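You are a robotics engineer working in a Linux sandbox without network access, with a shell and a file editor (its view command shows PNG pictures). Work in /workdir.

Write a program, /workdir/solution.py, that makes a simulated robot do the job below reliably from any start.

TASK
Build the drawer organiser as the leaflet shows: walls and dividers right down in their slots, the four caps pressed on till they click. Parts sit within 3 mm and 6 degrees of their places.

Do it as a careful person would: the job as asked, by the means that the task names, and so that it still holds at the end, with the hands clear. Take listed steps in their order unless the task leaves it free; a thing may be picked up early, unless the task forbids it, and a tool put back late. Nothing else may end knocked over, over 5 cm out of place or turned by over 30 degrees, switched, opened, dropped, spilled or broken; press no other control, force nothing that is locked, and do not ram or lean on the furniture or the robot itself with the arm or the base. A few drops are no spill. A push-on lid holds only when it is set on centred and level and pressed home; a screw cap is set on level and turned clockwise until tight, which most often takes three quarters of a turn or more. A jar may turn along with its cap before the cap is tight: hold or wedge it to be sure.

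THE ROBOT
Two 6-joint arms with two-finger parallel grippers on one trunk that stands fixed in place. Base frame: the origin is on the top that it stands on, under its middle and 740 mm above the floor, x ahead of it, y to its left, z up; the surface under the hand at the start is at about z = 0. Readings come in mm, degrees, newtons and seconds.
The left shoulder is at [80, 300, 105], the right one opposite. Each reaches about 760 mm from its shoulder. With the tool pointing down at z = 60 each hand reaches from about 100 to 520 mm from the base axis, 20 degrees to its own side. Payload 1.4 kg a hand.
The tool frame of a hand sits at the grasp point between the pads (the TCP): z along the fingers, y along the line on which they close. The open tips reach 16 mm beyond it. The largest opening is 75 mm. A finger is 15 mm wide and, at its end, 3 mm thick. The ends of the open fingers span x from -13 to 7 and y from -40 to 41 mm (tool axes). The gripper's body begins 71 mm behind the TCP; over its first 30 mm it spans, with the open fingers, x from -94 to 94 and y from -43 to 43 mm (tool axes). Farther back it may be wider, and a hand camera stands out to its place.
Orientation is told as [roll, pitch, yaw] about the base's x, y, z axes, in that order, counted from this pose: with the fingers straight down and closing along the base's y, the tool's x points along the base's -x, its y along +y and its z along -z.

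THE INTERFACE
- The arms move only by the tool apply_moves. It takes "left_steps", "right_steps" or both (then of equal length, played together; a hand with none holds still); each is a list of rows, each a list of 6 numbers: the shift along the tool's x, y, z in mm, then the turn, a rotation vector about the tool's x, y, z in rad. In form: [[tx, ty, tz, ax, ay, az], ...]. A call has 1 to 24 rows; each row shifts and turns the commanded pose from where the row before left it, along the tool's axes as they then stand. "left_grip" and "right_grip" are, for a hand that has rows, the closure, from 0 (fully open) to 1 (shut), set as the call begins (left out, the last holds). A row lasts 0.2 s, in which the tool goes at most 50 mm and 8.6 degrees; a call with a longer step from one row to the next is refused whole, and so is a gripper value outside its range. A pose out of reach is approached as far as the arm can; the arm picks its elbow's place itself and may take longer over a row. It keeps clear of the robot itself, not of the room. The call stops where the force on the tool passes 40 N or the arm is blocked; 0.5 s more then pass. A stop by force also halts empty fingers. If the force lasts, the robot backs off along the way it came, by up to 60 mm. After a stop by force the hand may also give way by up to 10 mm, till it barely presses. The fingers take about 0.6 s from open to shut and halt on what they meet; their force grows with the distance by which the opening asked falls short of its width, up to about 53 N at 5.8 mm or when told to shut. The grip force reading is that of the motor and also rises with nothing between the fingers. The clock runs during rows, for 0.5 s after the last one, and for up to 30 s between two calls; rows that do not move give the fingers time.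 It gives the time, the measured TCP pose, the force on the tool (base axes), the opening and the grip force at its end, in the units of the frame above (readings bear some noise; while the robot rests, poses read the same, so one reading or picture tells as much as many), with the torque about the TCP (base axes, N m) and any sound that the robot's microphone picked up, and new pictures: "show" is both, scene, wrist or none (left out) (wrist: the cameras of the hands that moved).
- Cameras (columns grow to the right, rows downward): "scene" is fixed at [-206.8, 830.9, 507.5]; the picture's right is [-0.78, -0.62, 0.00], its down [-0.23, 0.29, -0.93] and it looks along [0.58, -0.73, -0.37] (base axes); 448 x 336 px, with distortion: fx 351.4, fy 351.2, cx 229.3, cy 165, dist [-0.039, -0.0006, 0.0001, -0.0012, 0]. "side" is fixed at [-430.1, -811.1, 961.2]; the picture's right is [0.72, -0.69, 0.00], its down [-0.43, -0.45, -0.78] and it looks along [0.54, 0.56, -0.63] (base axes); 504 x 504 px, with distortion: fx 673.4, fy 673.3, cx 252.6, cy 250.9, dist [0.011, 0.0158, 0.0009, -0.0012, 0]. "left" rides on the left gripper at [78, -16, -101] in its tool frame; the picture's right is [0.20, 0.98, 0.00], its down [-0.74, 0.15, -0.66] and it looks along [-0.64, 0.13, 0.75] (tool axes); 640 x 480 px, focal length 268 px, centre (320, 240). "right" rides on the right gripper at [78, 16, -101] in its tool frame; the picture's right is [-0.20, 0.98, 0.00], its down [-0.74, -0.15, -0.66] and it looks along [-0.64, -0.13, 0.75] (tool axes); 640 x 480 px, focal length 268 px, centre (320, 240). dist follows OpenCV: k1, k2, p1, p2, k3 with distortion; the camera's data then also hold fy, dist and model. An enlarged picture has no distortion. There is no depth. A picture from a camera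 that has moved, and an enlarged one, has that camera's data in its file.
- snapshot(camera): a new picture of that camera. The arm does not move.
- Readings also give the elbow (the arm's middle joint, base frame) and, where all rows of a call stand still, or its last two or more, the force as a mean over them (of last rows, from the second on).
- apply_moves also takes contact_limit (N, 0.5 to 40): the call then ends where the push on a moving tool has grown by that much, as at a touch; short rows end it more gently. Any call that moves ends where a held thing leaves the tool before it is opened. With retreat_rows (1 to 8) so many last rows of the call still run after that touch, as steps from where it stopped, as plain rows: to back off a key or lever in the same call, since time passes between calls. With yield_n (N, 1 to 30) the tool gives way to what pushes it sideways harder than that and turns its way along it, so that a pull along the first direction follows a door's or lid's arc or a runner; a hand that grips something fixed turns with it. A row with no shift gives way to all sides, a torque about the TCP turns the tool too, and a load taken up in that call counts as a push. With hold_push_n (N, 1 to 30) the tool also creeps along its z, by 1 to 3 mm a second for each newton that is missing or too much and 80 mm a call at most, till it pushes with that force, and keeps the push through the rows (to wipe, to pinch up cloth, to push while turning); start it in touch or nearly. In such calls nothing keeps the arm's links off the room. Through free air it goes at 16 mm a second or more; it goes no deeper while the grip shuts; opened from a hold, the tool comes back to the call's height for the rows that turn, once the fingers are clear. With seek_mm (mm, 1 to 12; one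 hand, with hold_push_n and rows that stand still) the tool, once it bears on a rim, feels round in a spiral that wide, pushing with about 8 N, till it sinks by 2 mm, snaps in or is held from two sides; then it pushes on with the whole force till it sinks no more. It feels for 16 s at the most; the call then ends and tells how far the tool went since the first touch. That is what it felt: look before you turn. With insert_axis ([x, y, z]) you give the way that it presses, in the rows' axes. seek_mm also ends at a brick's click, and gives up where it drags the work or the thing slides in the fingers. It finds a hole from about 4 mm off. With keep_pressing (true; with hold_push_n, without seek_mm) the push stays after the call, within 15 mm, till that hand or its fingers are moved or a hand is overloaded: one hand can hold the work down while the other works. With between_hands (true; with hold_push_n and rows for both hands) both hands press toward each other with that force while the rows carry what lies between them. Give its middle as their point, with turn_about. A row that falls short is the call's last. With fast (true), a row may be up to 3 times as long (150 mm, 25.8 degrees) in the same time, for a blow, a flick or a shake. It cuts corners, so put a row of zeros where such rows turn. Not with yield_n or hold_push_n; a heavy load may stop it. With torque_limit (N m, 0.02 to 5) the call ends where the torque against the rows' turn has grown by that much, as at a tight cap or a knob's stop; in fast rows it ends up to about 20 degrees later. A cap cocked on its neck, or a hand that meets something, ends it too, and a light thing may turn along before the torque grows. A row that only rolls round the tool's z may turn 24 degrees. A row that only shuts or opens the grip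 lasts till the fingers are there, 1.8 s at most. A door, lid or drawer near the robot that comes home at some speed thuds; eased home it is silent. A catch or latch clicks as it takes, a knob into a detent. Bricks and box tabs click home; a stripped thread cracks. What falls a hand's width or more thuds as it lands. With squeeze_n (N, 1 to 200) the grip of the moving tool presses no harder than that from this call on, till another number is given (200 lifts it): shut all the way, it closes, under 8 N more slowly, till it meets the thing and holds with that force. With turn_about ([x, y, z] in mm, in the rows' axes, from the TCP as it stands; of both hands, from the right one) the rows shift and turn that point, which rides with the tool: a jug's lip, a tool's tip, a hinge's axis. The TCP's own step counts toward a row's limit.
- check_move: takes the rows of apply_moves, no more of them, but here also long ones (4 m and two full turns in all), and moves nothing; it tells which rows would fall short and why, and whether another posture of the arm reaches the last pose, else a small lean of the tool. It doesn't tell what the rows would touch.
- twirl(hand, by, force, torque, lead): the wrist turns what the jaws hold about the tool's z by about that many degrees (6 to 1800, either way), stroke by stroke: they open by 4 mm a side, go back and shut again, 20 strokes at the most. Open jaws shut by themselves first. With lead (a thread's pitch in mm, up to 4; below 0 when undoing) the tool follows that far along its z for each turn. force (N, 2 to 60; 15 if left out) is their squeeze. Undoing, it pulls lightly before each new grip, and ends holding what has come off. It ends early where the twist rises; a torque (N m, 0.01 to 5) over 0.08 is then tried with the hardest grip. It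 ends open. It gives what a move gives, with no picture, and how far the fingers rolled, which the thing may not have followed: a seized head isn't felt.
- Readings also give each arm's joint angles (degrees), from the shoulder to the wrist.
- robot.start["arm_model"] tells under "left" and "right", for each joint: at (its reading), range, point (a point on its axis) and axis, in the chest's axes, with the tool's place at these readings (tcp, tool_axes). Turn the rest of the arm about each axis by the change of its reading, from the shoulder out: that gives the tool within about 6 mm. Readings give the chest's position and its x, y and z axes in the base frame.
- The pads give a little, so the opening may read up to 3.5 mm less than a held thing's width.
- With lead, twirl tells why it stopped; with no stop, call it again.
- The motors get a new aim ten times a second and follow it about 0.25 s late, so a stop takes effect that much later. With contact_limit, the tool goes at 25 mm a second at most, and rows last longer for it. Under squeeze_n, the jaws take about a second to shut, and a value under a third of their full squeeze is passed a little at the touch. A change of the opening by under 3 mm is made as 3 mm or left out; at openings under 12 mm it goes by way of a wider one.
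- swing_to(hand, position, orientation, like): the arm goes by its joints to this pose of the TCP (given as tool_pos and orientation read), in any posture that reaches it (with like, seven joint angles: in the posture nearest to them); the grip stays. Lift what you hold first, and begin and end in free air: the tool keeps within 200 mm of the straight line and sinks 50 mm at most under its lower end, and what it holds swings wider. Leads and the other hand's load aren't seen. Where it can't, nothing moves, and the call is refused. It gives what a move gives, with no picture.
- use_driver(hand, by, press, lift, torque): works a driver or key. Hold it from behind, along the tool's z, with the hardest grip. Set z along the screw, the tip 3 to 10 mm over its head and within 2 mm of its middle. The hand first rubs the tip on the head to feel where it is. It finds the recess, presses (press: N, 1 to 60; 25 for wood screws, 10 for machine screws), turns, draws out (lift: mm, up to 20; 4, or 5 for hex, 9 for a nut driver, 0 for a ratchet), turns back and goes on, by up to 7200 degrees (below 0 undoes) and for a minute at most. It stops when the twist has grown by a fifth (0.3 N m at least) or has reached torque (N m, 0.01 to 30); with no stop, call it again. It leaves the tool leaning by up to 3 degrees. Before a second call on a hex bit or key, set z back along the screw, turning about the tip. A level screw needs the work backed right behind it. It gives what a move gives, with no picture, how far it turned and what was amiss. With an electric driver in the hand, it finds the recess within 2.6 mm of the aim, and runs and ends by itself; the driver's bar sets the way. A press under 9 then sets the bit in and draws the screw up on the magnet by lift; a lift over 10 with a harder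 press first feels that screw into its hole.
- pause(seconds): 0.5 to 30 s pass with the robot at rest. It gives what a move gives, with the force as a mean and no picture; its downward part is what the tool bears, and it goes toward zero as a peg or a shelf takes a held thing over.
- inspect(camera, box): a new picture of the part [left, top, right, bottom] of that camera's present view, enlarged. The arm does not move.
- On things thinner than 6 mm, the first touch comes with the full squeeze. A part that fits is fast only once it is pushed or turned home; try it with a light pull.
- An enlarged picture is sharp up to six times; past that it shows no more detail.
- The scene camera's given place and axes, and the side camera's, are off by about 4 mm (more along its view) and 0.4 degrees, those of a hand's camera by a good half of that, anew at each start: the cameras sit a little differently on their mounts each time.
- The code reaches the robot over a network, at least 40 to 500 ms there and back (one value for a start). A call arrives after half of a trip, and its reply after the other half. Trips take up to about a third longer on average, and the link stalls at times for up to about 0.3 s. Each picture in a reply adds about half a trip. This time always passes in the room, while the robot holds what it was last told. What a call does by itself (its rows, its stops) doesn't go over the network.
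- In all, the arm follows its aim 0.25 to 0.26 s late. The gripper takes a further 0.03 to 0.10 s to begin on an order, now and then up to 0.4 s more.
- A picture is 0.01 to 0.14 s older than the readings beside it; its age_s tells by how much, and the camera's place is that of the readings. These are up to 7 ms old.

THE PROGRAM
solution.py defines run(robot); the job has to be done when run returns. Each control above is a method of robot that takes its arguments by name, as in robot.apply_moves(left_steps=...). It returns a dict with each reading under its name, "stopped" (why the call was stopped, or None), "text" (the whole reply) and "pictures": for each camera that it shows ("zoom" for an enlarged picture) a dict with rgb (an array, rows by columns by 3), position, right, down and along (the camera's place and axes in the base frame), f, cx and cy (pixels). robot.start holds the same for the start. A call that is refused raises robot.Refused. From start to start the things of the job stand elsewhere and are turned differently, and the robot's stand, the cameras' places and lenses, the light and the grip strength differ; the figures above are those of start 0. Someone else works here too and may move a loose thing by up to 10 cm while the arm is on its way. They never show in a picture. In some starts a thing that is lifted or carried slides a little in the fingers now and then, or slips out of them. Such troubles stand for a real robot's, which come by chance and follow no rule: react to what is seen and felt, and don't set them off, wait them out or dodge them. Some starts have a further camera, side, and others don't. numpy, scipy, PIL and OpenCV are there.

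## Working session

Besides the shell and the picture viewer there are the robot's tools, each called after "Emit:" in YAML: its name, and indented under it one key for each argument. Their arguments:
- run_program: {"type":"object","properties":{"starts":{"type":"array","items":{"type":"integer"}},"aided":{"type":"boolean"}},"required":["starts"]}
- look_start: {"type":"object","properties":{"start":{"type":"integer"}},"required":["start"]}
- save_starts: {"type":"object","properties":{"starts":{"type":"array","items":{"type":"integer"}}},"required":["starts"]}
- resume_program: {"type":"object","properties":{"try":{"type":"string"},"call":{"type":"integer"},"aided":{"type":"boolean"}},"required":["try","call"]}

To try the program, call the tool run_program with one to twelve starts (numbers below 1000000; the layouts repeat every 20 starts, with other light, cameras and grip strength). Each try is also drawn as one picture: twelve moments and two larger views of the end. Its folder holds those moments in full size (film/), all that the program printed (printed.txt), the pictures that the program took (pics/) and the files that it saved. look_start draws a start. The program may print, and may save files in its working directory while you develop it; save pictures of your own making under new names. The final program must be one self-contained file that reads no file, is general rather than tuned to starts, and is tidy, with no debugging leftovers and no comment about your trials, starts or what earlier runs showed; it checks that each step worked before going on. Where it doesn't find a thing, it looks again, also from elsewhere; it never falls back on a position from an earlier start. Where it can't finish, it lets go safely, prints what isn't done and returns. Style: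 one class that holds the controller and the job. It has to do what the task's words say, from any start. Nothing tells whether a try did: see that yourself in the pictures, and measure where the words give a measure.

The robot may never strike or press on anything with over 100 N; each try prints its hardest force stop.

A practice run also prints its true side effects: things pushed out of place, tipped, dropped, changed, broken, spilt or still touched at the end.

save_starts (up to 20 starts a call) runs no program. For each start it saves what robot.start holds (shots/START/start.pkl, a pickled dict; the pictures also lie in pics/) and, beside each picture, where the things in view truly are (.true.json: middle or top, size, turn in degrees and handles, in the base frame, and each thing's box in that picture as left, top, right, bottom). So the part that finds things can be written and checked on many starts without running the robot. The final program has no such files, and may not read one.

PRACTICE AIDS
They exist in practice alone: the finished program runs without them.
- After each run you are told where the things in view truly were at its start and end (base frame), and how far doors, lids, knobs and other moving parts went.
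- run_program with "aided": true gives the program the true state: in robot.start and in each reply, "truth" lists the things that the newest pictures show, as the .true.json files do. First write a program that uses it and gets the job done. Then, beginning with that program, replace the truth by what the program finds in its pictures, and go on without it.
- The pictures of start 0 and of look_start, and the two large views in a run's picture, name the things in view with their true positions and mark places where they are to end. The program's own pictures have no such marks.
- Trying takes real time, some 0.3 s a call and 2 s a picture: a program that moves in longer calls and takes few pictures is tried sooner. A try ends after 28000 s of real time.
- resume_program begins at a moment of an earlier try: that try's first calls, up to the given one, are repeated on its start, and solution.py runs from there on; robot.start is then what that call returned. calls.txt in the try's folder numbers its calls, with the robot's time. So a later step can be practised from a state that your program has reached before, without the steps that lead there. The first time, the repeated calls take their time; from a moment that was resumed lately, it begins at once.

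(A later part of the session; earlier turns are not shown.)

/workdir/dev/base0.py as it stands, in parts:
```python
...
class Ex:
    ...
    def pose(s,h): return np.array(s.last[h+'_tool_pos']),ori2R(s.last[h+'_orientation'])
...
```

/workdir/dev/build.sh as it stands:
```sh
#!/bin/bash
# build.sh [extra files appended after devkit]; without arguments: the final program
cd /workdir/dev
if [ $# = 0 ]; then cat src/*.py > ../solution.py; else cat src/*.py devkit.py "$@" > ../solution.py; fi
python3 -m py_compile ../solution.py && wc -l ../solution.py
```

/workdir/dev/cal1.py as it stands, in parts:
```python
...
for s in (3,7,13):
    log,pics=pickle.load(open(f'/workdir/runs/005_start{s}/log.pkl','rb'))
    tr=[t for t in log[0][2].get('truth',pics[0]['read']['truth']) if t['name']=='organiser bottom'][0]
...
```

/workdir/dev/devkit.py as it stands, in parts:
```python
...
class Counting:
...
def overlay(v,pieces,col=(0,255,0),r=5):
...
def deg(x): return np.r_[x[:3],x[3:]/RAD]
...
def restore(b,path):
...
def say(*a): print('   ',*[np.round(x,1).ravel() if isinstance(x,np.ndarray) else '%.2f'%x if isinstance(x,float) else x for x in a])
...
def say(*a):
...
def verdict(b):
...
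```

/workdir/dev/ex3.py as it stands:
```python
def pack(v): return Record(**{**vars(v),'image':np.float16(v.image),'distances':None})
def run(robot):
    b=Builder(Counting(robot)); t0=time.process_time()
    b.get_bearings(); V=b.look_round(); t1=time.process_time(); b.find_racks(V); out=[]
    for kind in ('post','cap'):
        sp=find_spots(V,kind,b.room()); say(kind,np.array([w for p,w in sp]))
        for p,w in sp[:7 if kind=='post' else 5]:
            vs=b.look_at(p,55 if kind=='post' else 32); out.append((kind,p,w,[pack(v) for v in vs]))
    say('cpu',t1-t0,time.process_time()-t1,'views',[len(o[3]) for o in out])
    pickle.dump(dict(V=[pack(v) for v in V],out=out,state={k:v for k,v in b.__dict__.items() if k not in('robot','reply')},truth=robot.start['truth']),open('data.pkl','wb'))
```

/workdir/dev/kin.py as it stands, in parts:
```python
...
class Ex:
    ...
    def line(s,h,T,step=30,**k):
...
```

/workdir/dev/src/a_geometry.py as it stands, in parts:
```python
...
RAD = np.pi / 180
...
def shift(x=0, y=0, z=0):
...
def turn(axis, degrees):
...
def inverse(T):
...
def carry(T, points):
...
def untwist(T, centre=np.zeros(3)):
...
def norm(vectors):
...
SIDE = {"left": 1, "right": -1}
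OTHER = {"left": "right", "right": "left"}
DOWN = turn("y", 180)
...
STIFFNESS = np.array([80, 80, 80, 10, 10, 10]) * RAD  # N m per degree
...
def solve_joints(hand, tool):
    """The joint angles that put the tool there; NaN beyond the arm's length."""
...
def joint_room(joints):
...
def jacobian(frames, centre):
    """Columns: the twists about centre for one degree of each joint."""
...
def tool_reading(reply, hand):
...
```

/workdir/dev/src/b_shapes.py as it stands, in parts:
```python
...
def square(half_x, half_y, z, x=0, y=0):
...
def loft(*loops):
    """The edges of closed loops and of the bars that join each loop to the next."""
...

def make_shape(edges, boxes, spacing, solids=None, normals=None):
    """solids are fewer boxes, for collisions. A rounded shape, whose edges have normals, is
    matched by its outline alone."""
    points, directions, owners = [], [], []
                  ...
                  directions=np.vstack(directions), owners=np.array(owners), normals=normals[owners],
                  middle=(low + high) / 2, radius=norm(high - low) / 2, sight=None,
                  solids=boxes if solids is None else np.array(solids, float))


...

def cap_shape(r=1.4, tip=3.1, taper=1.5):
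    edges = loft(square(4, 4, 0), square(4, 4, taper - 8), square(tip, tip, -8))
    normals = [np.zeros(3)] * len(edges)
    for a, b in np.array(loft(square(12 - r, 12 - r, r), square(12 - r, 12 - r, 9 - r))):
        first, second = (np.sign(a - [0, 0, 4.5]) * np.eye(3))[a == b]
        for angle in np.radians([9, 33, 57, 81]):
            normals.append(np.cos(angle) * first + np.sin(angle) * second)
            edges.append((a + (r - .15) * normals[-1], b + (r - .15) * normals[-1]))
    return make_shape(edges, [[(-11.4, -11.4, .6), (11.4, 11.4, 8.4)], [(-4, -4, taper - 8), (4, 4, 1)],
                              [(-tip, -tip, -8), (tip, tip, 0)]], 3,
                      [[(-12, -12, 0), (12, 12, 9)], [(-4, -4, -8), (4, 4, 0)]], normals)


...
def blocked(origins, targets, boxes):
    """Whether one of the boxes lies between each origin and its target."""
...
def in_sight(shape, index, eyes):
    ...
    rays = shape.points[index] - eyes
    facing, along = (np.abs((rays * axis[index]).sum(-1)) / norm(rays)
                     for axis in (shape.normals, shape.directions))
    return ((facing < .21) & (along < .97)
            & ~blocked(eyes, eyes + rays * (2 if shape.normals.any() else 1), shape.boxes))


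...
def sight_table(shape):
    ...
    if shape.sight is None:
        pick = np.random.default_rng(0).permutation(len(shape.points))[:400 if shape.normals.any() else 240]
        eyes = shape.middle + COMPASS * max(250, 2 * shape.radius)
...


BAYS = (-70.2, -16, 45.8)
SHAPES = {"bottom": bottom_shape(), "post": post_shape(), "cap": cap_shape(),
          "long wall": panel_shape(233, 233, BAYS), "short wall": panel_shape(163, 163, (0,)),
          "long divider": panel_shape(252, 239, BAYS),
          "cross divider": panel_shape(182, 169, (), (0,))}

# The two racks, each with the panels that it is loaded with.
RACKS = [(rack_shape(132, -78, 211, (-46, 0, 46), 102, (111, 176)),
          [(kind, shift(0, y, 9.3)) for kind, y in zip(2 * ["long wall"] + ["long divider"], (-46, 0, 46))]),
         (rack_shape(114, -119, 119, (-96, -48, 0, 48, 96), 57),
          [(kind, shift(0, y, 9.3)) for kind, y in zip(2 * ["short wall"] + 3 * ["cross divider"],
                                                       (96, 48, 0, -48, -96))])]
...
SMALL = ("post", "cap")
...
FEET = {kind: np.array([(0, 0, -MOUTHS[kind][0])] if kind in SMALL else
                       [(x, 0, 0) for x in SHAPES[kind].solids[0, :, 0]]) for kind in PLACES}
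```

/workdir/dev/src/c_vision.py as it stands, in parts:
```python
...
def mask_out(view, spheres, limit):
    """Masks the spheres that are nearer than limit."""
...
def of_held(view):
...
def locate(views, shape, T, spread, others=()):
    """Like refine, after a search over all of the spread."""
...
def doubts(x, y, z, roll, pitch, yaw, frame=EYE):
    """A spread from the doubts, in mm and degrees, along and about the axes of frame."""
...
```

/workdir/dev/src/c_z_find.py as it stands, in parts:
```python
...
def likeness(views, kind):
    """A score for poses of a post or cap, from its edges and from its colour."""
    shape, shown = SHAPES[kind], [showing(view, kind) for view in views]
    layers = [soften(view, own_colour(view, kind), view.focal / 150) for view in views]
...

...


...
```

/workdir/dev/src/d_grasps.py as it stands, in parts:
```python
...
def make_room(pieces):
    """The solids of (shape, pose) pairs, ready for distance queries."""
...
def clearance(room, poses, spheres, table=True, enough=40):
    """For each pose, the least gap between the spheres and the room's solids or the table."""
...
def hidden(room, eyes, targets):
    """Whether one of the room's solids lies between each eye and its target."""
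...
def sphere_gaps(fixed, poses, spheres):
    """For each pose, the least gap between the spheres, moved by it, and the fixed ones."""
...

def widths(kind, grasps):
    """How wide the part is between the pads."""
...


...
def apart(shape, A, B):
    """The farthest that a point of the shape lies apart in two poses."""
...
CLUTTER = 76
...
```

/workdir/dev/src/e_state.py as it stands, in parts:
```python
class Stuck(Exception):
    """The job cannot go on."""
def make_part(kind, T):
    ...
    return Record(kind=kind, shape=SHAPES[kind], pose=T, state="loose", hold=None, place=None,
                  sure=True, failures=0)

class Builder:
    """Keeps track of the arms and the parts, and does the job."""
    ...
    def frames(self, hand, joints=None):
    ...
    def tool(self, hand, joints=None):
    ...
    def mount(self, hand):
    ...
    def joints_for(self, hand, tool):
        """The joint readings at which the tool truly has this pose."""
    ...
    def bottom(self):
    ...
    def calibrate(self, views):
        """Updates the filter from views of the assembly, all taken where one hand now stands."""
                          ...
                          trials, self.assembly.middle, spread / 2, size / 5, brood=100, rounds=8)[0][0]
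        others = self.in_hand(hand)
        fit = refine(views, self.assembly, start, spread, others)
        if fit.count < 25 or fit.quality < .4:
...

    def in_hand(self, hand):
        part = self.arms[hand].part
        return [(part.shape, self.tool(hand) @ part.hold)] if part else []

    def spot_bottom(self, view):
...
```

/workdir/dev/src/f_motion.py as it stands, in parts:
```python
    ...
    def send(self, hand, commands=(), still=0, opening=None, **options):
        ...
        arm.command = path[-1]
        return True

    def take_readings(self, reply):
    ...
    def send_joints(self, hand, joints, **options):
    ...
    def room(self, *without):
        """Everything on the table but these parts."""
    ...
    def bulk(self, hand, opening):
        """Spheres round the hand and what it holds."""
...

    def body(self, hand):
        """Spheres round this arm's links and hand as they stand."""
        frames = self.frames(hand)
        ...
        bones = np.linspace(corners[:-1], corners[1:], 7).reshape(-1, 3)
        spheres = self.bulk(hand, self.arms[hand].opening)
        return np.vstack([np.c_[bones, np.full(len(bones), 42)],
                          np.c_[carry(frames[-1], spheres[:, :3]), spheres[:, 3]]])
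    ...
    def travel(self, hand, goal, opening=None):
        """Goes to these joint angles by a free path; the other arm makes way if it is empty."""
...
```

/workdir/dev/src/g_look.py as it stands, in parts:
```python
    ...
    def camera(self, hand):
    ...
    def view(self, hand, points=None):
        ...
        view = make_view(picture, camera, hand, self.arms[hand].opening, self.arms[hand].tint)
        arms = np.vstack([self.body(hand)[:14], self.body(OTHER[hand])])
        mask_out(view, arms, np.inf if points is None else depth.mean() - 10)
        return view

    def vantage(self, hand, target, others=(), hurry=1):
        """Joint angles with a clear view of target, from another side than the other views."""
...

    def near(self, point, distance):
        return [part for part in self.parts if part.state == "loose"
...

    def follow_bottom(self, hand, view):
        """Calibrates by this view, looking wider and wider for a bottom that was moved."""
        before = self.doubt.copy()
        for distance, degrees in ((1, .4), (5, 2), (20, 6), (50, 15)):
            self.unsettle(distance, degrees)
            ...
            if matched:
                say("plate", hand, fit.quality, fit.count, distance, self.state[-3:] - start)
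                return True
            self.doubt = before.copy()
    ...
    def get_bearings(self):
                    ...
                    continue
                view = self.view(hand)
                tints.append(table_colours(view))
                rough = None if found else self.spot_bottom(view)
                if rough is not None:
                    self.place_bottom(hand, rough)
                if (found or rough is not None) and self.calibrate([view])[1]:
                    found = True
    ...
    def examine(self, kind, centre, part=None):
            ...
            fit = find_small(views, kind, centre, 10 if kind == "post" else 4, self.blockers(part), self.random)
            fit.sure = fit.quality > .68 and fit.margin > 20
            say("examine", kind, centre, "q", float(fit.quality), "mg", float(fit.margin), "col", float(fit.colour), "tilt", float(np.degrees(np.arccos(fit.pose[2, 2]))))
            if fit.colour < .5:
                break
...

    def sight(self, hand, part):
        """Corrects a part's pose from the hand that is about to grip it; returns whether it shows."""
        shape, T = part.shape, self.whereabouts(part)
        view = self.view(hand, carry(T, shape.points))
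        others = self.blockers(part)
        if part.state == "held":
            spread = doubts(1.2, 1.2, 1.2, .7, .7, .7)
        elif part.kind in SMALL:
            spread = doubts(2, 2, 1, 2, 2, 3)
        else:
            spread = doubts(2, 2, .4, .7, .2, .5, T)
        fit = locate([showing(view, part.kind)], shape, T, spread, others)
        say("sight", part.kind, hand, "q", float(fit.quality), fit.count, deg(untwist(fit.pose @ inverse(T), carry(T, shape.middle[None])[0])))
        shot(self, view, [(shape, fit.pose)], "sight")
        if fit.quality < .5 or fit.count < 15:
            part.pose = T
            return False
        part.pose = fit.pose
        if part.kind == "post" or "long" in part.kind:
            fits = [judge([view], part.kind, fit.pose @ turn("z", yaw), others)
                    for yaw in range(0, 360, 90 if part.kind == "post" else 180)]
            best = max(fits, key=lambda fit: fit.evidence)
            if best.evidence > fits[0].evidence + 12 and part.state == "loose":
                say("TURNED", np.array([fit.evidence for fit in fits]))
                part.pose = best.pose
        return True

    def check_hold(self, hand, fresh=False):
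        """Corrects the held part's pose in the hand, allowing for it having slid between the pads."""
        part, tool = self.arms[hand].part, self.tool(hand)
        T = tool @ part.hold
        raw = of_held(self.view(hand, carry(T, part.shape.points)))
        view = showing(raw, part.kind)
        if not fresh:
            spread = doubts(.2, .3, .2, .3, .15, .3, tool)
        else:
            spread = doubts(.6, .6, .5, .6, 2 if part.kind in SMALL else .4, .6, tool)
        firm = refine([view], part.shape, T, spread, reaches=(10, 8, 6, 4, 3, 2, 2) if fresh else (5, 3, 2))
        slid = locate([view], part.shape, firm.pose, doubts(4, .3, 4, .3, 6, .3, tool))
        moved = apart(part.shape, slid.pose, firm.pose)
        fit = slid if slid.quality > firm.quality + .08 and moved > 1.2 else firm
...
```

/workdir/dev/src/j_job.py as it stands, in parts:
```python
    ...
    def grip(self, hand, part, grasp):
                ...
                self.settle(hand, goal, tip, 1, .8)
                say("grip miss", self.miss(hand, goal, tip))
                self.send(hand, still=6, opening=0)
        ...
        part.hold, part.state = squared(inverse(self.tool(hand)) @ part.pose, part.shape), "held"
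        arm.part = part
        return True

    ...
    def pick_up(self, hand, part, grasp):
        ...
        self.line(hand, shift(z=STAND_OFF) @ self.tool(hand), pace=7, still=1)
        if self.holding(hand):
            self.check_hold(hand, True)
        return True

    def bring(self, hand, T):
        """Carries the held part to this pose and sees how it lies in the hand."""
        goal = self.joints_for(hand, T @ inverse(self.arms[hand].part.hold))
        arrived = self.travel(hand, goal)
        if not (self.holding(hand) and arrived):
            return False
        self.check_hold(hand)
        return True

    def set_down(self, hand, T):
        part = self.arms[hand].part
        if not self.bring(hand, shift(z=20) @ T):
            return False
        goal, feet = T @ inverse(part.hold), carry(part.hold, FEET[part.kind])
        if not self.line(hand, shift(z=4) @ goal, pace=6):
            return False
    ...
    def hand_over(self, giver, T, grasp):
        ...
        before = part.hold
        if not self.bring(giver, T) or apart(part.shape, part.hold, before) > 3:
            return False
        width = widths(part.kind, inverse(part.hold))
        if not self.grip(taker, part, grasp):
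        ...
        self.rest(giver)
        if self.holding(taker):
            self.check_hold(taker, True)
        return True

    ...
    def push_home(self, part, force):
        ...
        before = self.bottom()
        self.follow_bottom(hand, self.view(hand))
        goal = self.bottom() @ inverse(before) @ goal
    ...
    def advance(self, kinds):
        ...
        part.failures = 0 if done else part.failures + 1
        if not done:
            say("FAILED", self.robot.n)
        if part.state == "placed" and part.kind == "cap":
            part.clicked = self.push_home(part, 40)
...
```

```bash
cd /workdir/dev; cat > ex5.py <<'E'
def run(robot):
    b=Builder(Counting(robot)); h='right'; arm=b.arms[h]
    b.room=lambda *a: make_room([])
    def rep(tag):
        r=b.reply; lag=untwist(inverse(tool_reading(r,h))@cmd[0])
        print(tag,'F',r[h+'_force'],'pos',r[h+'_tool_pos'],'lag %.0f mm %.0f deg'%(norm(lag[:3]),norm(lag[3:])/RAD),'dj',(solve_joints(h,cmd[0])-arm.joints).round(0),(r['stopped'] or '')[:70])
    cmd=[None]; old=b.send
    def send(hand,commands=(),**k):
        cmd[0]=commands[-1] if len(commands) else arm.command
        return old(hand,commands,**k)
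    b.send=send
    tip=np.array([0,0,16.])
    for x,y in ((520,-60),(560,-110)):
        c=[shift(x,y,16)@turn('z',a)@turn('y',t)@DOWN for a in range(-180,180,10) for t in range(-50,30,5)]
        def give(T):
            j=b.joints_for(h,T)
            if joint_room(j)<8 or joint_room(b.joints_for(h,shift(z=120)@T))<0: return 1e3
            return norm(jacobian(b.frames(h,j),carry(T,tip[None])[0])[2]/RAD/1000/STIFFNESS)*30
        T=min(c,key=give); print('give',give(T))
        b.send_joints(h,[b.joints_for(h,shift(z=100)@T)],opening=0,still=2)
        b.line(h,shift(z=25)@T); b.line(h,shift(z=-14)@T,pace=3); rep('touch')
        T=b.tool(h)
        for f in (15,25,30,33,36,39,42):
            ok=b.press(h,[(T,f,3)],tip); rep('step %d'%f)
            if not ok: break
        b.press(h,[(T,0,4)],tip)
        b.press(h,[(T,40,10)],tip); rep('ramp 40')
        b.press(h,[(T,0,4)],tip)
        b.press(h,[(T,25,6)],tip); rep('25')
        ax=T[:3,:3].T@[0,0,-1]
        for k in range(2):
            try: b.send(h,still=20,hold_push_n=30,insert_axis=ax.tolist()); rep('hold30'); print(b.reply['text'][-250:].split('\n')[-1])
            except robot.Refused as e: print(e)
        b.send(h,still=3); rep('after')
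        b.send(h,[shift(z=60)@T],still=3); rep('up')
        b.arms[h].command=tool_reading(b.reply,h)
        b.line(h,shift(z=100)@T)
E
./build.sh ex5.py
```

```text
1986 ../solution.py
```

Emit:
run_program:
  starts: [1]
  aided: true

```text
start 1: the program ran to its end; ended at 65 s after 30 calls; force stops 0; side effects: none; picture: runs/032_start1/film.png
truly, at the start (base frame, mm): organiser bottom middle [351.0, 23.0, 6.0], turned -177.0 degrees; corner post middle [405.0, 448.0, 41.0], turned -90.0 degrees; corner post middle [390.0, 201.0, 32.0], turned -43.0 degrees; corner post middle [405.0, 324.0, 41.0], turned -90.0 degrees; corner post middle [405.0, 262.0, 41.0], turned -90.0 degrees; long organiser wall middle [248.0, 355.0, 37.0], turned -90.0 degrees; short organiser wall middle [335.0, -160.0, 37.0], turned 0.0 degrees; long organiser wall middle [294.0, 355.0, 37.0], turned -90.0 degrees; short organiser wall middle [335.0, -208.0, 37.0], turned 0.0 degrees; long divider middle [340.0, 355.0, 37.0], turned -90.0 degrees; cross divider middle [335.0, -256.0, 37.0], turned 0.0 degrees; cross divider middle [334.0, -304.0, 37.0], turned 0.0 degrees; cross divider middle [334.0, -352.0, 37.0], turned 0.0 degrees; post cap middle [496.0, 455.0, 18.0], turned -170.0 degrees; post cap middle [431.0, 376.0, 18.0], turned 86.0 degrees; post cap middle [470.0, 324.0, 19.0], turned -90.0 degrees
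truly, at the end (base frame, mm): organiser bottom middle [351.0, 23.0, 6.0], turned -177.0 degrees; corner post middle [405.0, 448.0, 41.0], turned -90.0 degrees; corner post middle [390.0, 201.0, 32.0], turned -43.0 degrees; corner post middle [405.0, 324.0, 41.0], turned -90.0 degrees; corner post middle [405.0, 262.0, 41.0], turned -90.0 degrees; long organiser wall middle [248.0, 355.0, 37.0], turned -90.0 degrees; short organiser wall middle [335.0, -160.0, 37.0], turned 0.0 degrees; long organiser wall middle [294.0, 355.0, 37.0], turned -90.0 degrees; short organiser wall middle [335.0, -208.0, 37.0], turned 0.0 degrees; long divider middle [340.0, 355.0, 37.0], turned -90.0 degrees; cross divider middle [335.0, -256.0, 37.0], turned 0.0 degrees; cross divider middle [334.0, -304.0, 37.0], turned 0.0 degrees; cross divider middle [334.0, -352.0, 37.0], turned 0.0 degrees; post cap middle [496.0, 455.0, 18.0], turned -170.0 degrees; post cap middle [431.0, 376.0, 18.0], turned 86.0 degrees; post cap middle [470.0, 324.0, 19.0], turned -90.0 degrees
.4, -1.3, 22.7] pos [513.2, -61.3, 10.8] lag 129 mm 23 deg dj [-0.  8.  5.  9.  4.  0.] 
step 30 F [2.5, 1.2, 27.0] pos [512.1, -62.0, 5.4] lag 148 mm 28 deg dj [-0. 10.  6. 11.  4.  0.] 
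step 33 F [1.4, 2.0, 1.7] pos [521.2, -61.6, 17.8] lag 178 mm 33 deg dj [ 0. 12.  7. 14.  5. -0.] stopped in row 3 (right hand): the arm was blocked (hand on something 
ramp 40 F [-1.4, -0.2, 2.3] pos [520.7, -60.3, 17.6] lag 214 mm 41 deg dj [ 0. 15.  8. 17.  7.  0.] stopped in row 10 (right hand): the arm was blocked (hand on something
25 F [2.3, 0.8, 26.5] pos [513.5, -61.0, 8.6] lag 129 mm 24 deg dj [ 0.  9.  4. 11.  3. -0.] 
hold30 F [-1.1, -0.3, -0.1] pos [521.9, -60.0, 17.8] lag 141 mm 28 deg dj [ 0. 11.  2. 15.  4.  0.] stopped in row 8 (right hand): the arm was blocked (hand on something 
stopped in row 8 (right hand): the arm was blocked (hand on something outside); the commanded pose is now the measured one
hold30 F [-11.1, -5.4, 27.7] pos [520.6, -60.9, 13.9] lag 4 mm 2 deg dj [-0.  1. -4.  4.  1. -1.] 
stops so far: 3
after F [-11.2, -4.9, 27.2] pos [520.5, -60.9, 13.9] lag 4 mm 2 deg dj [-0.  1. -4.  4.  1. -1.] 
up F [-6.1, -2.4, 5.7] pos [521.1, -60.6, 16.8] lag 61 mm 1 deg dj [ -0.  -1. -13.  14.   1.  -1.] 
give 19.840819262609386
touch F [-4.7, -1.8, 14.0] pos [551.8, -109.5, 15.7] lag 15 mm 2 deg dj [ 0.  1.  2. -5. -1.  1.] 
step 15 F [-2.1, -1.4, 21.1] pos [548.1, -108.5, 12.5] lag 85 mm 15 deg dj [-0.  5.  4.  6.  1.  0.] 
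step 25 F [0.7, 1.2, 2.2] pos [552.1, -109.5, 17.1] lag 145 mm 26 deg dj [ 0.  9.  7. 10.  1. -0.] stopped in row 3 (right hand): the arm was blocked (hand on something 
ramp 40 F [0.2, -0.3, 1.8] pos [552.1, -109.5, 16.8] lag 222 mm 42 deg dj [ 0. 15.  9. 18.  3.  0.] stopped in row 10 (right hand): the arm was blocked (hand on something
25 F [2.4, 0.4, 25.7] pos [544.3, -109.8, 5.2] lag 132 mm 25 deg dj [-0.  9.  4. 12.  1. -0.] 
hold30 F [-0.8, -1.4, 1.0] pos [553.7, -108.5, 17.4] lag 147 mm 29 deg dj [-0. 11.  2. 15.  2. -0.] stopped in row 6 (right hand): the arm was blocked (hand on something 
stopped in row 6 (right hand): the arm was blocked (hand on something outside); the commanded pose is now the measured one
hold30 F [-13.3, -5.3, 28.3] pos [551.7, -108.8, 12.0] lag 6 mm 1 deg dj [-0.  2. -4.  4.  0. -0.] 
stops so far: 6
after F [-14.5, -5.2, 27.6] pos [551.6, -108.8, 11.9] lag 6 mm 1 deg dj [-0.  2. -4.  4.  0. -0.] 
up F [-4.2, -1.7, 7.1] pos [552.7, -108.9, 16.2] lag 60 mm 1 deg dj [ -0.  -1. -12.  13.   0.  -0.]
```

```bash
cd /workdir; ls -la runs/02[89]*/data.pkl | awk '{print $5,$9}'
```

```text
ls: cannot access 'runs/02[89]*/data.pkl': No such file or directory
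```

```bash
cd /workdir/dev; cp -r src src_031; python3 - <<'E'
import re
def sub(f,a,b,n=1):
    s=open(f).read(); assert a in s,(f,a); open(f,'w').write(s.replace(a,b) if n==0 else s.replace(a,b,n))
f='src/b_shapes.py'
sub(f,'''def make_shape(edges, boxes, spacing, solids=None, normals=None):
    """solids are fewer boxes, for collisions. A rounded shape, whose edges have normals, is
    matched by its outline alone."""''','''def make_shape(edges, boxes, spacing, solids=None, normals=None, ridges=0):
    """solids are fewer boxes, for collisions. The edges of a rounded shape have normals and show
    only in its outline, but for the last few, the ridges, which show between two faces."""''')
sub(f,'''                  middle=(low + high) / 2,''','''                  ridges=np.array(owners) >= len(edges) - ridges,
                  middle=(low + high) / 2,''')
sub(f,'''def cap_shape(r=1.4, tip=3.1, taper=1.5):''','''def cap_shape(ridges, r=1.4, tip=3.1, taper=1.5):''')
sub(f,'''    for a, b in np.array(loft(square(12 - r, 12 - r, r), square(12 - r, 12 - r, 9 - r))):
        first, second = (np.sign(a - [0, 0, 4.5]) * np.eye(3))[a == b]
        for angle in np.radians([9, 33, 57, 81]):
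            normals.append(np.cos(angle) * first + np.sin(angle) * second)
            edges.append((a + (r - .15) * normals[-1], b + (r - .15) * normals[-1]))
''','''    core = np.array(loft(square(12 - r, 12 - r, r), square(12 - r, 12 - r, 9 - r)))
    for angle, (a, b) in product(np.radians([9, 33, 57, 81] + [45] * ridges), core):
        first, second = (np.sign(a - [0, 0, 4.5]) * np.eye(3))[a == b]
        normals.append(np.cos(angle) * first + np.sin(angle) * second)
        edges.append((a + (r - .15) * normals[-1], b + (r - .15) * normals[-1]))
''')
sub(f,'''[(-4, -4, -8), (4, 4, 0)]], normals)''','''[(-4, -4, -8), (4, 4, 0)]], normals, 12 * ridges)''')
sub(f,'''    facing, along = (np.abs((rays * axis[index]).sum(-1)) / norm(rays)
                     for axis in (shape.normals, shape.directions))
    return ((facing < .21) & (along < .97)
            & ~blocked(eyes, eyes + rays * (2 if shape.normals.any() else 1), shape.boxes))
''','''    facing, along = ((rays * axis[index]).sum(-1) / norm(rays) for axis in (shape.normals, shape.directions))
    free = ~blocked(eyes, eyes + rays * (2 if shape.normals.any() else 1), shape.boxes)
    return (np.abs(along) < .97) & np.where(shape.ridges[index], facing < -.8 * np.abs(1 - along ** 2) ** .5,
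                                            free & (np.abs(facing) < .21))
''')
sub(f,'''"cap": cap_shape(),''','''"cap": cap_shape(True),''')
sub(f,'''
# The two racks,''','''OUTLINES = {**SHAPES, "cap": cap_shape(False)}

# The two racks,''')
sub(f,'400 if shape.normals.any() else 240','440 if shape.normals.any() else 240')
f='src/c_z_find.py'
sub(f,'shape, shown = SHAPES[kind], [showing','shape, shown = OUTLINES[kind], [showing',0)

f='src/e_state.py'
sub(f,"others = self.in_hand(hand)\n","others = self.in_hands()\n")
sub(f,'''    def in_hand(self, hand):
        part = self.arms[hand].part
        return [(part.shape, self.tool(hand) @ part.hold)] if part else []
''','''    def in_hands(self):
        return [(arm.part.shape, self.tool(hand) @ arm.part.hold) for hand, arm in self.arms.items() if arm.part]
''')
f='src/f_motion.py'
sub(f,'''    def body(self, hand):
        """Spheres round this arm's links and hand as they stand."""''','''    def body(self, hand, bare=False):
        """Spheres round this arm's links and hand as they stand and, unless bare, what it holds."""''')
sub(f,"spheres = self.bulk(hand, self.arms[hand].opening)\n        return np.vstack([np.c_[bones","spheres = (hand_spheres if bare else self.bulk)(hand, self.arms[hand].opening)\n        return np.vstack([np.c_[bones")
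f='src/d_grasps.py'
sub(f,'''def widths(''','''def behind_spheres(spheres, eyes, targets):
    """Whether one of the spheres lies between each eye and its target."""
    ways, centres = np.float32(eyes - targets), np.float32(spheres[:, :3] - targets[:, None])
    along = np.einsum("etk,tsk->ets", ways / norm(ways)[..., None], centres)
    return ((along > 0) & (along < norm(ways)[..., None])
            & ((centres ** 2).sum(-1) - along ** 2 < spheres[:, 3] ** 2)).any(-1)


def widths(''')
f='src/g_look.py'
sub(f,'''self.body(OTHER[hand])])
        mask_out(view, arms, np.inf if points is None else depth.mean() - 10)''','''self.body(OTHER[hand], True)])
        mask_out(view, arms, np.inf if points is None else depth.max() - 14)''')
s=open(f).read()
a=s.index('    def vantage('); b=s.index('    def near(')
s=s[:a]+'''    def outlooks(self, hand, spots, slants, farthest):
        """Random joint angles from which the camera looks at the spots, so many degrees from
        straight down; with each, the way to the camera and how many of the spots are hidden."""
        def spin(axis, low, high):
            return turn(axis, self.random.uniform(low, high, 4000))

        target = spots.mean(0)
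        cameras = (shift(*target) @ spin("z", -180, 180) @ spin("y", *slants)
                   @ shift(z=self.random.uniform(160, farthest, 4000)) @ spin("z", -180, 180)
                   @ DOWN @ spin("x", -32, -12) @ spin("y", -25, 25))
        tools = cameras @ inverse(self.mount(hand))
        joints = self.joints_for(hand, tools)
        keep, spheres = (joint_room(joints) > 8) & (tools[:, 2, 2] < -.35), self.bulk(hand, 0)
        keep[keep] = clearance(self.room(), tools[keep], spheres) > 22
        keep[keep] = clearance(make_room([]), tools[keep], spheres, enough=200) > CLUTTER + 22
        eyes = cameras[keep, None, :3, 3]
        unseen = hidden(self.room(*self.near(target, 25)), eyes, spots)
        if self.arms[OTHER[hand]].part:
            other = self.body(OTHER[hand])
            unseen |= behind_spheres(self.body(OTHER[hand], True), eyes, spots)
            crowded = sphere_gaps(np.vstack([other, other - [0, 0, 70, 0]])[::2], tools[keep], spheres[::2]) < 35
            unseen = unseen + 99 * crowded[:, None]
        return joints[keep], eyes[:, 0] - target, unseen.sum(1)

    def vantage(self, hand, target, others=(), hurry=1):
        """Joint angles with a clear view of target, from another side than the other views."""
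        spots = target + [(0, 0, 14), (9, 9, 0), (9, -9, 0), (-9, 9, 0), (-9, -9, 0)]
        joints, ways, cost = self.outlooks(hand, spots, (10, 55), 300)
        cost = cost + norm(ways) / 100 + hurry * norm(joints - self.arms[hand].joints) / 120
        for view in others:
            way = view.pose[:3, 3] - target
            cost += 10 * np.maximum(ways @ way / norm(way) / norm(ways) - .6, 0)
        return joints[cost.argmin()] if len(cost) else np.full(6, np.nan)

    def witness(self, hand):
        """Takes the other hand to where it sees the held part across this hand's line of sight."""
        part, tool = self.arms[hand].part, self.tool(hand)
        spots = carry(tool @ part.hold, np.vstack([FEET[part.kind], FEET[part.kind] + [0, 0, 5], part.shape.middle]))
        joints, ways, cost = self.outlooks(OTHER[hand], spots, (40, 80), 520)
        sight = self.camera(hand)[:3, 3] - spots.mean(0)
        cost = (cost + norm(ways) / 200 + 6 * (ways @ sight / norm(sight) / norm(ways)) ** 2
                - 1.5 * np.abs(ways @ tool[:3, 1]) / norm(ways))
        say("witness", np.sort(cost)[:1], ways[np.argsort(cost)[:1]])
        return any(cost[index] < 50 and self.travel(OTHER[hand], joints[index], 0) for index in np.argsort(cost)[:3])

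'''+s[b:]
a=s.index('    def sight(')
s=s[:a]+'''    def sight(self, hand, part):
        """Corrects a part's pose from the hand that is about to grip it; returns whether it shows."""
        shape, T = part.shape, self.whereabouts(part)
        views, others = [self.view(hand, carry(T, shape.points))], self.blockers(part)
        if part.state == "held":
            views.append(of_held(self.view(OTHER[hand], carry(T, shape.points))))
            spread = doubts(1.5, 1.5, 1.5, 1, 1, 1)
        elif part.kind in SMALL:
            spread = doubts(1.5, 1.5, .7, 1.5, 1.5, 2)
        else:
            spread = doubts(2, 2, .4, .7, .2, .5, T)
        fit = locate(views, shape, T, spread, others)
        say("sight", part.kind, hand, "q", float(fit.quality), fit.count, deg(untwist(fit.pose @ inverse(T), carry(T, shape.middle[None])[0])))
        shot(self, views, [(shape, fit.pose)], "sight", T, others)
        seen = fit.quality > .5 and fit.count > 15
        part.pose = fit.pose if seen else T
        return seen

    def check_hold(self, hand, witnessed):
        """Corrects the held part's pose in the hand, allowing for it having slid between the pads."""
        part, hands = self.arms[hand].part, [hand, OTHER[hand]][:1 + witnessed]
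        views = [self.view(each, carry(self.whereabouts(part), part.shape.points)) for each in hands]
        if witnessed and np.abs(carry(inverse(self.bottom()), self.whereabouts(part)[None, :3, 3]))[0, :2].max() < 140:
            self.calibrate(views[1:])
        views[0] = of_held(views[0])
        views[0].pose, tool, others = self.camera(hand), self.tool(hand), self.blockers()
        T = tool @ part.hold
        if witnessed:
            spread = doubts(1, .7, 1, .6, 2 if part.kind in SMALL else .5, .6, tool)
        else:
            spread = doubts(.6, .6, .5, .6, 2 if part.kind in SMALL else .4, .6, tool) / (1 + 2 * part.checked)
        firm = refine(views, part.shape, T, spread, others, (10, 8, 6, 4, 3, 2, 2))
        slid = locate(views, part.shape, firm.pose, doubts(4, .4, 4, .3, 6, .3, tool), others)
        moved = apart(part.shape, slid.pose, firm.pose)
        fit = slid if slid.quality > firm.quality + (.03 if witnessed else .08) and moved > 1 else firm
        say("hold", len(views), float(firm.quality), float(slid.quality), fit.count, "mv", float(moved), "SLID" * int(fit is slid), deg(untwist(inverse(tool) @ fit.pose @ inverse(part.hold), part.hold[:3, 3])))
        shot(self, views, [(part.shape, fit.pose)], "hold", T, others)
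        if fit.quality > .45:
            part.hold, part.checked = inverse(tool) @ fit.pose, True
        return fit.quality > .45 and (witnessed or fit is firm)
'''
s=s.replace('''    def follow_bottom(self, hand, view):
        """Calibrates by this view, looking wider and wider for a bottom that was moved."""
        before = self.doubt.copy()
''','''    def follow_bottom(self, hand):
        """Calibrates by a view from this hand, looking wider and wider for a bottom that was moved."""
        before, view = self.doubt.copy(), self.view(hand)
''').replace('''                say("plate", hand, fit.quality, fit.count, distance, self.state[-3:] - start)
''','''                say("plate", hand, float(fit.quality), fit.count, distance, self.state[-3:] - start)
                shot(self, [view], [(self.assembly, self.bottom())] + self.in_hands(), "plate")
''').replace('''            fit.sure = fit.quality > .68 and fit.margin > 20
''','''            fit.sure = fit.quality > .68 and fit.margin > 20
            shot(self, views, [(SHAPES[kind], fit.pose)], "examine", fit.pose, self.blockers(part))
''')
open(f,'w').write(s)

f='src/j_job.py'
sub(f,'''        arm.part = part
        return True''','''        arm.part, part.checked = part, False
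        return True''')
sub(f,'''        if self.holding(hand):
            self.check_hold(hand, True)
        return True
''','''        return True
''')
sub(f,'''        if self.holding(taker):
            self.check_hold(taker, True)
''','')
sub(f,'''    def bring(self, hand, T):
        """Carries the held part to this pose and sees how it lies in the hand."""
        goal = self.joints_for(hand, T @ inverse(self.arms[hand].part.hold))
        arrived = self.travel(hand, goal)
        if not (self.holding(hand) and arrived):
            return False
        self.check_hold(hand)
        return True
''','''    def bring(self, hand, T):
        """Carries the held part to this pose; returns whether it got there."""
        arrived = self.travel(hand, self.joints_for(hand, T @ inverse(self.arms[hand].part.hold)))
        return self.holding(hand) and arrived
''')
sub(f,'''        if not self.bring(hand, shift(z=20) @ T):
            return False
''','''        if not self.bring(hand, shift(z=20) @ T):
            return False
        self.check_hold(hand, self.witness(hand))
''')
sub(f,'''        if not self.bring(giver, T) or apart(part.shape, part.hold, before) > 3:
            return False
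''','''        if not self.bring(giver, T):
            return False
        self.check_hold(giver, False)
        if apart(part.shape, part.hold, before) > 3:
            return False
''')
sub(f,'''            view = self.view(hand)
            found = self.follow_bottom(hand, view)
            shot(self, view, [(self.assembly, self.bottom())] + self.in_hand(hand), "hover")
            if not found:
                return False
''','''            easy = not (attempt or part.failures or part.kind in SMALL)
            if not (easy and self.follow_bottom(hand) and self.check_hold(hand, False)):
                witnessed = self.witness(hand)
                if not any([witnessed and self.follow_bottom(OTHER[hand]), self.follow_bottom(hand)]):
                    return False
                if not self.holding(hand):
                    return False
                self.check_hold(hand, witnessed)
''')
sub(f,"self.follow_bottom(hand, self.view(hand))","self.follow_bottom(hand)")
sub(f,'''        if not done:
            say("FAILED", self.robot.n)
''','''        if not done:
            failed(self)
''')
sub('src/e_state.py',"sure=True, failures=0)","sure=True, checked=False, failures=0)")
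s=open('devkit.py').read()
s+='''
def pack(v):
    d={k:x for k,x in vars(v).items() if k not in('image','distances','gold','free','between')}
    d.update({k:cv2.imencode('.png',np.uint8(np.clip(getattr(v,k)+.5*(k=='image'),0,255)))[1] for k in('image','free','between')}); return d
def shot(b,vs,pieces,tag,prior=None,others=()):
    cv2.imwrite('o%04d_%s.jpg'%(b.robot.n,tag),np.hstack([overlay(v,pieces) for v in vs]))
    kind=[k for k in SHAPES if SHAPES[k].radius==pieces[0][0].radius]
    if prior is not None: pickle.dump(dict(views=[pack(v) for v in vs],kind=kind[0],prior=prior,fit=pieces[0][1],others=[(s.boxes,T) for s,T in others],tools={h:b.tool(h) for h in SIDE}),open('v%04d_%s.pkl'%(b.robot.n,tag),'wb'))
FAILS=[0]
def failed(b):
    say('FAILED',b.robot.n); FAILS[0]+=1
    if FAILS[0]>=7: raise Stuck('too many failures (dev)')
def resume(robot,path):
    b=Builder(Counting(robot)); restore(b,path)
    for p in b.parts: p.shape=SHAPES[p.kind]; p.__dict__.setdefault('checked',False)
    b.racks=[(RACKS[i][0],T) for i,(_,T) in enumerate(b.racks)]; b.note_assembly()
    b.get_bearings=b.survey=b.choose_direction=lambda:0
    return b
'''
open('devkit.py','w').write(s)
E
cat > res.py <<'E'
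def run(robot):
    b=resume(robot,CK)
    try: b.build()
    except Stuck as e: print('STUCK',e)
    finally: verdict(b)
E
cat > mkres.sh <<'E'
#!/bin/bash
# mkres.sh RUNDIR CKNAME : build a resuming program, print the call number
cd /workdir/dev; echo "CK='/workdir/runs/$1/ck_$2.pkl'" > ck.py; ./build.sh ck.py ${3:-res.py}; grep "checkpoint $2" ../runs/$1/say.txt
E
chmod +x mkres.sh
cat > sy.py <<'E'
# sy.py RUN [from [to]] [-v]: condensed say.txt
import re,sys,glob
a=[x for x in sys.argv[1:] if x!='-v']; v='-v' in sys.argv
lo=int(a[1]) if len(a)>1 else 0; hi=int(a[2]) if len(a)>2 else 10**6
for d in sorted(glob.glob('/workdir/runs/'+a[0]+'*')):
    print('==',d[14:]); on=lo==0
    for l in open(d+'/say.txt'):
        m=re.match(r'PLAN (\d+)',l)
        if m: on=lo<=int(m.group(1))<hi
        if on and (v or not l.startswith(('lower','over','in ','plate','grip miss','width','witness','rack')) and not (l.startswith('hold') and 'SLID' not in l)): print(re.sub(r' +',' ',l.strip()).replace('[ ','[')[:130])
E
./mkres.sh 031_start101 capcap
```

```text
1999 ../solution.py
checkpoint capcap 458 cpu 47.10
```

Emit:
resume_program:
  try: "031_start101"
  call: 458
  aided: true

```text
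start 101: the program crashed; ended at 930 s after 0 calls; force stops 0; side effects: none; picture: runs/033_start101/film.png
truly, at the start (base frame, mm): organiser bottom middle [351.0, 23.0, 6.0], turned -177.0 degrees; corner post middle [405.0, 448.0, 41.0], turned -90.0 degrees; corner post middle [390.0, 201.0, 32.0], turned -43.0 degrees; corner post middle [405.0, 324.0, 41.0], turned -90.0 degrees; corner post middle [405.0, 262.0, 41.0], turned -90.0 degrees; long organiser wall middle [248.0, 355.0, 37.0], turned -90.0 degrees; short organiser wall middle [335.0, -160.0, 37.0], turned 0.0 degrees; long organiser wall middle [294.0, 355.0, 37.0], turned -90.0 degrees; short organiser wall middle [335.0, -208.0, 37.0], turned 0.0 degrees; long divider middle [340.0, 355.0, 37.0], turned -90.0 degrees; cross divider middle [335.0, -256.0, 37.0], turned 0.0 degrees; cross divider middle [334.0, -304.0, 37.0], turned 0.0 degrees; cross divider middle [334.0, -352.0, 37.0], turned 0.0 degrees; post cap middle [496.0, 455.0, 18.0], turned -170.0 degrees; post cap middle [431.0, 376.0, 18.0], turned 86.0 degrees; post cap middle [470.0, 324.0, 19.0], turned -90.0 degrees
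truly, at the end (base frame, mm): organiser bottom middle [351.0, 23.0, 6.0], turned -177.0 degrees; corner post middle [223.0, 104.0, 35.0], turned -87.0 degrees; corner post middle [469.0, 118.0, 35.0], turned -177.0 degrees; corner post middle [233.0, -72.0, 35.0], turned 3.0 degrees; corner post middle [479.0, -58.0, 35.0], turned 93.0 degrees; long organiser wall middle [356.0, -65.0, 40.0], turned -177.0 degrees; short organiser wall middle [475.0, 30.0, 40.0], turned -87.0 degrees; long organiser wall middle [347.0, 111.0, 40.0], turned -177.0 degrees; short organiser wall middle [228.0, 16.0, 40.0], turned 93.0 degrees; long divider middle [351.0, 22.0, 40.0], turned -177.0 degrees; cross divider middle [421.0, 26.0, 40.0], turned 93.0 degrees; cross divider middle [367.0, 24.0, 40.0], turned 93.0 degrees; cross divider middle [305.0, 19.0, 40.0], turned 93.0 degrees; post cap middle [496.0, 455.0, 18.0], turned -170.0 degrees; post cap middle [431.0, 376.0, 18.0], turned 86.0 degrees; post cap middle [470.0, 324.0, 19.0], turned -90.0 degrees
Traceback (most recent call last):
  File "solution.py", line 1997, in run
    try: b.build()
         ~~~~~~~^^
  File "solution.py", line 1926, in build
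    checkpoint(self, kinds[0][:4] + kinds[0][-4:])
    ~~~~~~~~~~^^^^^^^^^^^^^^^^^^^^^^^^^^^^^^^^^^^^
  File "solution.py", line 1973, in checkpoint
    pickle.dump(({k:v for k,v in b.__dict__.items() if k not in('robot','reply')},b.robot.n),open(f'ck_{name}.pkl','wb')); say('checkpoint',name,b.robot.n,'cpu',time.process_time())
    ~~~~~~~~~~~^^^^^^^^^^^^^^^^^^^^^^^^^^^^^^^^^^^^^^^^^^^^^^^^^^^^^^^^^^^^^^^^^^^^^^^^^^^^^^^^^^^^^^^^^^^^^^^^^^^^^^^^^^
AttributeError: Can't get local object 'resume.<locals>.<lambda>'

During handling of the above exception, another exception occurred:

Traceback (most recent call last):
  File "solution.py", line 1999, in run
    finally: verdict(b)
             ~~~~~~~^^^
  File "solution.py", line 1975, in verdict
    checkpoint(b,'end'); print('placed',sum(p.state=='placed' for p in b.parts),'clicked',sum(bool(getattr(p,'clicked',0)) for p in b.parts),'failed',open('say.txt').read().count('FAILED'))
    ~~~~~~~~~~^^^^^^^^^
  File "solution.py", line 1973, in checkpoint
    pickle.dump(({k:v for k,v in b.__dict__.items() if k not in('robot','reply')},b.robot.n),open(f'ck_{name}.pkl','wb')); say('checkpoint',name,b.robot.n,'cpu',time.process_time())
    ~~~~~~~~~~~^^^^^^^^^^^^^^^^^^^^^^^^^^^^^^^^^^^^^^^^^^^^^^^^^^^^^^^^^^^^^^^^^^^^^^^^^^^^^^^^^^^^^^^^^^^^^^^^^^^^^^^^^^
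AttributeError: Can't get local object 'resume.<locals>.<lambda>'
```

```bash
cd /workdir/dev; sed -i 's/b.get_bearings=b.survey=b.choose_direction=lambda:0/Builder.get_bearings=Builder.survey=Builder.choose_direction=lambda s:0/' devkit.py; ./mkres.sh 031_start101 capcap
```

```text
1999 ../solution.py
checkpoint capcap 458 cpu 47.10
```

Emit:
resume_program:
  try: "031_start101"
  call: 458
  aided: true

```text
start 101: the program ran to its end; ended at 1295 s after 180 calls; force stops 0; side effects: none; picture: runs/034_start101/film.png
truly, at the start (base frame, mm): organiser bottom middle [351.0, 23.0, 6.0], turned -177.0 degrees; corner post middle [405.0, 448.0, 41.0], turned -90.0 degrees; corner post middle [390.0, 201.0, 32.0], turned -43.0 degrees; corner post middle [405.0, 324.0, 41.0], turned -90.0 degrees; corner post middle [405.0, 262.0, 41.0], turned -90.0 degrees; long organiser wall middle [248.0, 355.0, 37.0], turned -90.0 degrees; short organiser wall middle [335.0, -160.0, 37.0], turned 0.0 degrees; long organiser wall middle [294.0, 355.0, 37.0], turned -90.0 degrees; short organiser wall middle [335.0, -208.0, 37.0], turned 0.0 degrees; long divider middle [340.0, 355.0, 37.0], turned -90.0 degrees; cross divider middle [335.0, -256.0, 37.0], turned 0.0 degrees; cross divider middle [334.0, -304.0, 37.0], turned 0.0 degrees; cross divider middle [334.0, -352.0, 37.0], turned 0.0 degrees; post cap middle [496.0, 455.0, 18.0], turned -170.0 degrees; post cap middle [431.0, 376.0, 18.0], turned 86.0 degrees; post cap middle [470.0, 324.0, 19.0], turned -90.0 degrees
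truly, at the end (base frame, mm): organiser bottom middle [351.0, 23.0, 6.0], turned -177.0 degrees; corner post middle [223.0, 104.0, 35.0], turned -87.0 degrees; corner post middle [469.0, 118.0, 35.0], turned -176.0 degrees; corner post middle [233.0, -72.0, 35.0], turned 3.0 degrees; corner post middle [479.0, -58.0, 35.0], turned 93.0 degrees; long organiser wall middle [356.0, -65.0, 40.0], turned -177.0 degrees; short organiser wall middle [474.0, 30.0, 40.0], turned -87.0 degrees; long organiser wall middle [347.0, 111.0, 40.0], turned -177.0 degrees; short organiser wall middle [228.0, 16.0, 40.0], turned 93.0 degrees; long divider middle [351.0, 22.0, 40.0], turned -177.0 degrees; cross divider middle [421.0, 26.0, 40.0], turned 93.0 degrees; cross divider middle [367.0, 23.0, 40.0], turned 93.0 degrees; cross divider middle [305.0, 20.0, 40.0], turned 93.0 degrees; post cap middle [479.0, -58.0, 68.0], turned -177.0 degrees; post cap middle [469.0, 118.0, 68.0], turned 93.0 degrees; post cap middle [233.0, -72.0, 68.0], turned -177.0 degrees
placed 16 clicked 4 failed 0
```

```bash
cd /workdir/dev; python3 sy.py 034 -v | grep -v '^lower\|^width'; cd ../runs/034_start101; ls o*hold.jpg | tr '\n' ' '; python3 ../../dev/mont.py ../../dev/m.png 2 $(ls o*hold.jpg | head -6)
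```

```text
== 034_start101
checkpoint postpost 458 cpu 0.51
checkpoint longwall 458 cpu 0.52
checkpoint longider 458 cpu 0.52
checkpoint crosider 458 cpu 0.53
checkpoint capcap 458 cpu 0.54
examine cap [490.9 459.3 18.5] q 0.76 mg 86.03 col 0.74 tilt 3.47
examine cap [426.2 379.9 18.2] q 0.75 mg 117.93 col 0.89 tilt 3.70
examine cap [545.5 215. 8.3] q 0.84 mg 121.90 col 0.88 tilt 1.93
examine cap [465.2 327.7 18.8] q 0.81 mg 118.73 col 0.87 tilt 1.20
PLAN 487 cap loose [492. 460. 18.] -> [-123. 88.] left put 4.67
sight cap left q 0.93 58 [-0.1 -0. 0.1 0.2 -0.2 0.3]
grip miss [-0.4 -0. -1.2]
PLAN 499 cap held [492. 460. 18.] -> [-123. 88.] left put 3.59
witness [0.9] [27.1 -214.2 72.6]
plate right 0.72 818 1 [-1.3 0.3 0.5]
plate left 0.82 491 1 [0.4 -0.5 0. ]
hold 2 0.70 0.72 113 mv 0.07 [-0.6 0.2 0. -0.3 -0.8 -0.1]
over [0.5 -0.6 15.3]
in 513 [2.8 1.9 8. ]
over [0.9 0.4 10.7]
in 515 [2.6 2.5 3.2]
plate right 0.85 702 1 [-0.1 0.4 -0.2]
[530] heard: snap
push right 12.60 25 True [-3.7 -1.7 -7.2] [0.2 0.9 23.6]
PLAN 532 cap loose [426. 379. 18.] -> [-123. -88.] left put 3.05
sight cap left q 0.94 48 [1.2 -0.6 0.4 3.3 -1.4 -0.9]
grip miss [0.3 0.2 0.5]
PLAN 545 cap held [427. 379. 18.] -> [-123. -88.] left put 1.51
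witness [-0.1] [54.2 -236.8 47.2]
plate right 0.78 881 1 [1. -0.5 0.3]
plate left 0.83 434 1 [-0.2 0.6 -0. ]
hold 2 0.75 0.75 72 mv 0.09 [0.4 0. -1.2 -0.2 0.6 0. ]
over [0.1 0.6 11. ]
in 556 [-0.7 -0.3 1.4]
plate left 0.82 446 1 [-0.7 0.3 -0.2]
[568] heard: snap
push left 10.82 15 True [-1.3 0.9 -3.3] [2.2 -1.4 16.3]
PLAN 570 cap loose [466. 328. 19.] -> [123. 88.] left put 3.71
sight cap left q 0.91 50 [-1. -0.3 -0.2 1.3 -0.2 0.6]
grip miss [-1.1 -0.5 -1.5]
PLAN 581 cap held [465. 328. 19.] -> [123. 88.] left put 1.58
witness [0.5] [-72.4 -167.1 107. ]
plate right 0.69 801 1 [0.5 1.1 0. ]
plate left 0.71 579 1 [-1.3 -0.5 0.1]
hold 2 0.69 0.73 76 mv 0.12 [-0.1 0. -0.2 -0. 0.7 -0. ]
over [-0.2 0.5 12.4]
in 591 [0.1 0.6 2.1]
plate right 0.84 954 1 [0.9 0.1 -0.3]
[602] heard: snap
push right 7.94 15 True [-0.8 -0.6 -1.8] [0.3 -0.2 14.2]
PLAN 604 cap loose [545. 214. 8.] -> [123. -88.] left put 5.09
sight cap left q 0.90 54 [-0. 0.8 -0.4 0.2 -3.2 0.4]
grip miss [0.6 -0. 0.6]
PLAN 613 cap held [545. 215. 8.] -> [123. -88.] left put 2.08
witness [0.6] [-127.4 -159. 118.7]
plate right 0.83 935 1 [-0.5 -0.8 0.2]
plate left 0.84 1146 1 [-0.2 -1.1 -0.2]
hold 2 0.71 0.72 80 mv 0.07 [0.5 0.2 -0.4 0.1 1.7 0.2]
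over [-0.2 -0.2 11.4]
in 623 [0.4 -0.4 1.8]
plate left 0.83 981 1 [0. -0.3 0.1]
[634] heard: snap
push left 7.49 15 True [-1.3 3.1 -2.1] [-0.4 -0.2 13.3]
checkpoint end 638 cpu 16.10
o0506_hold.jpg o0552_hold.jpg o0588_hold.jpg o0620_hold.jpg 
```

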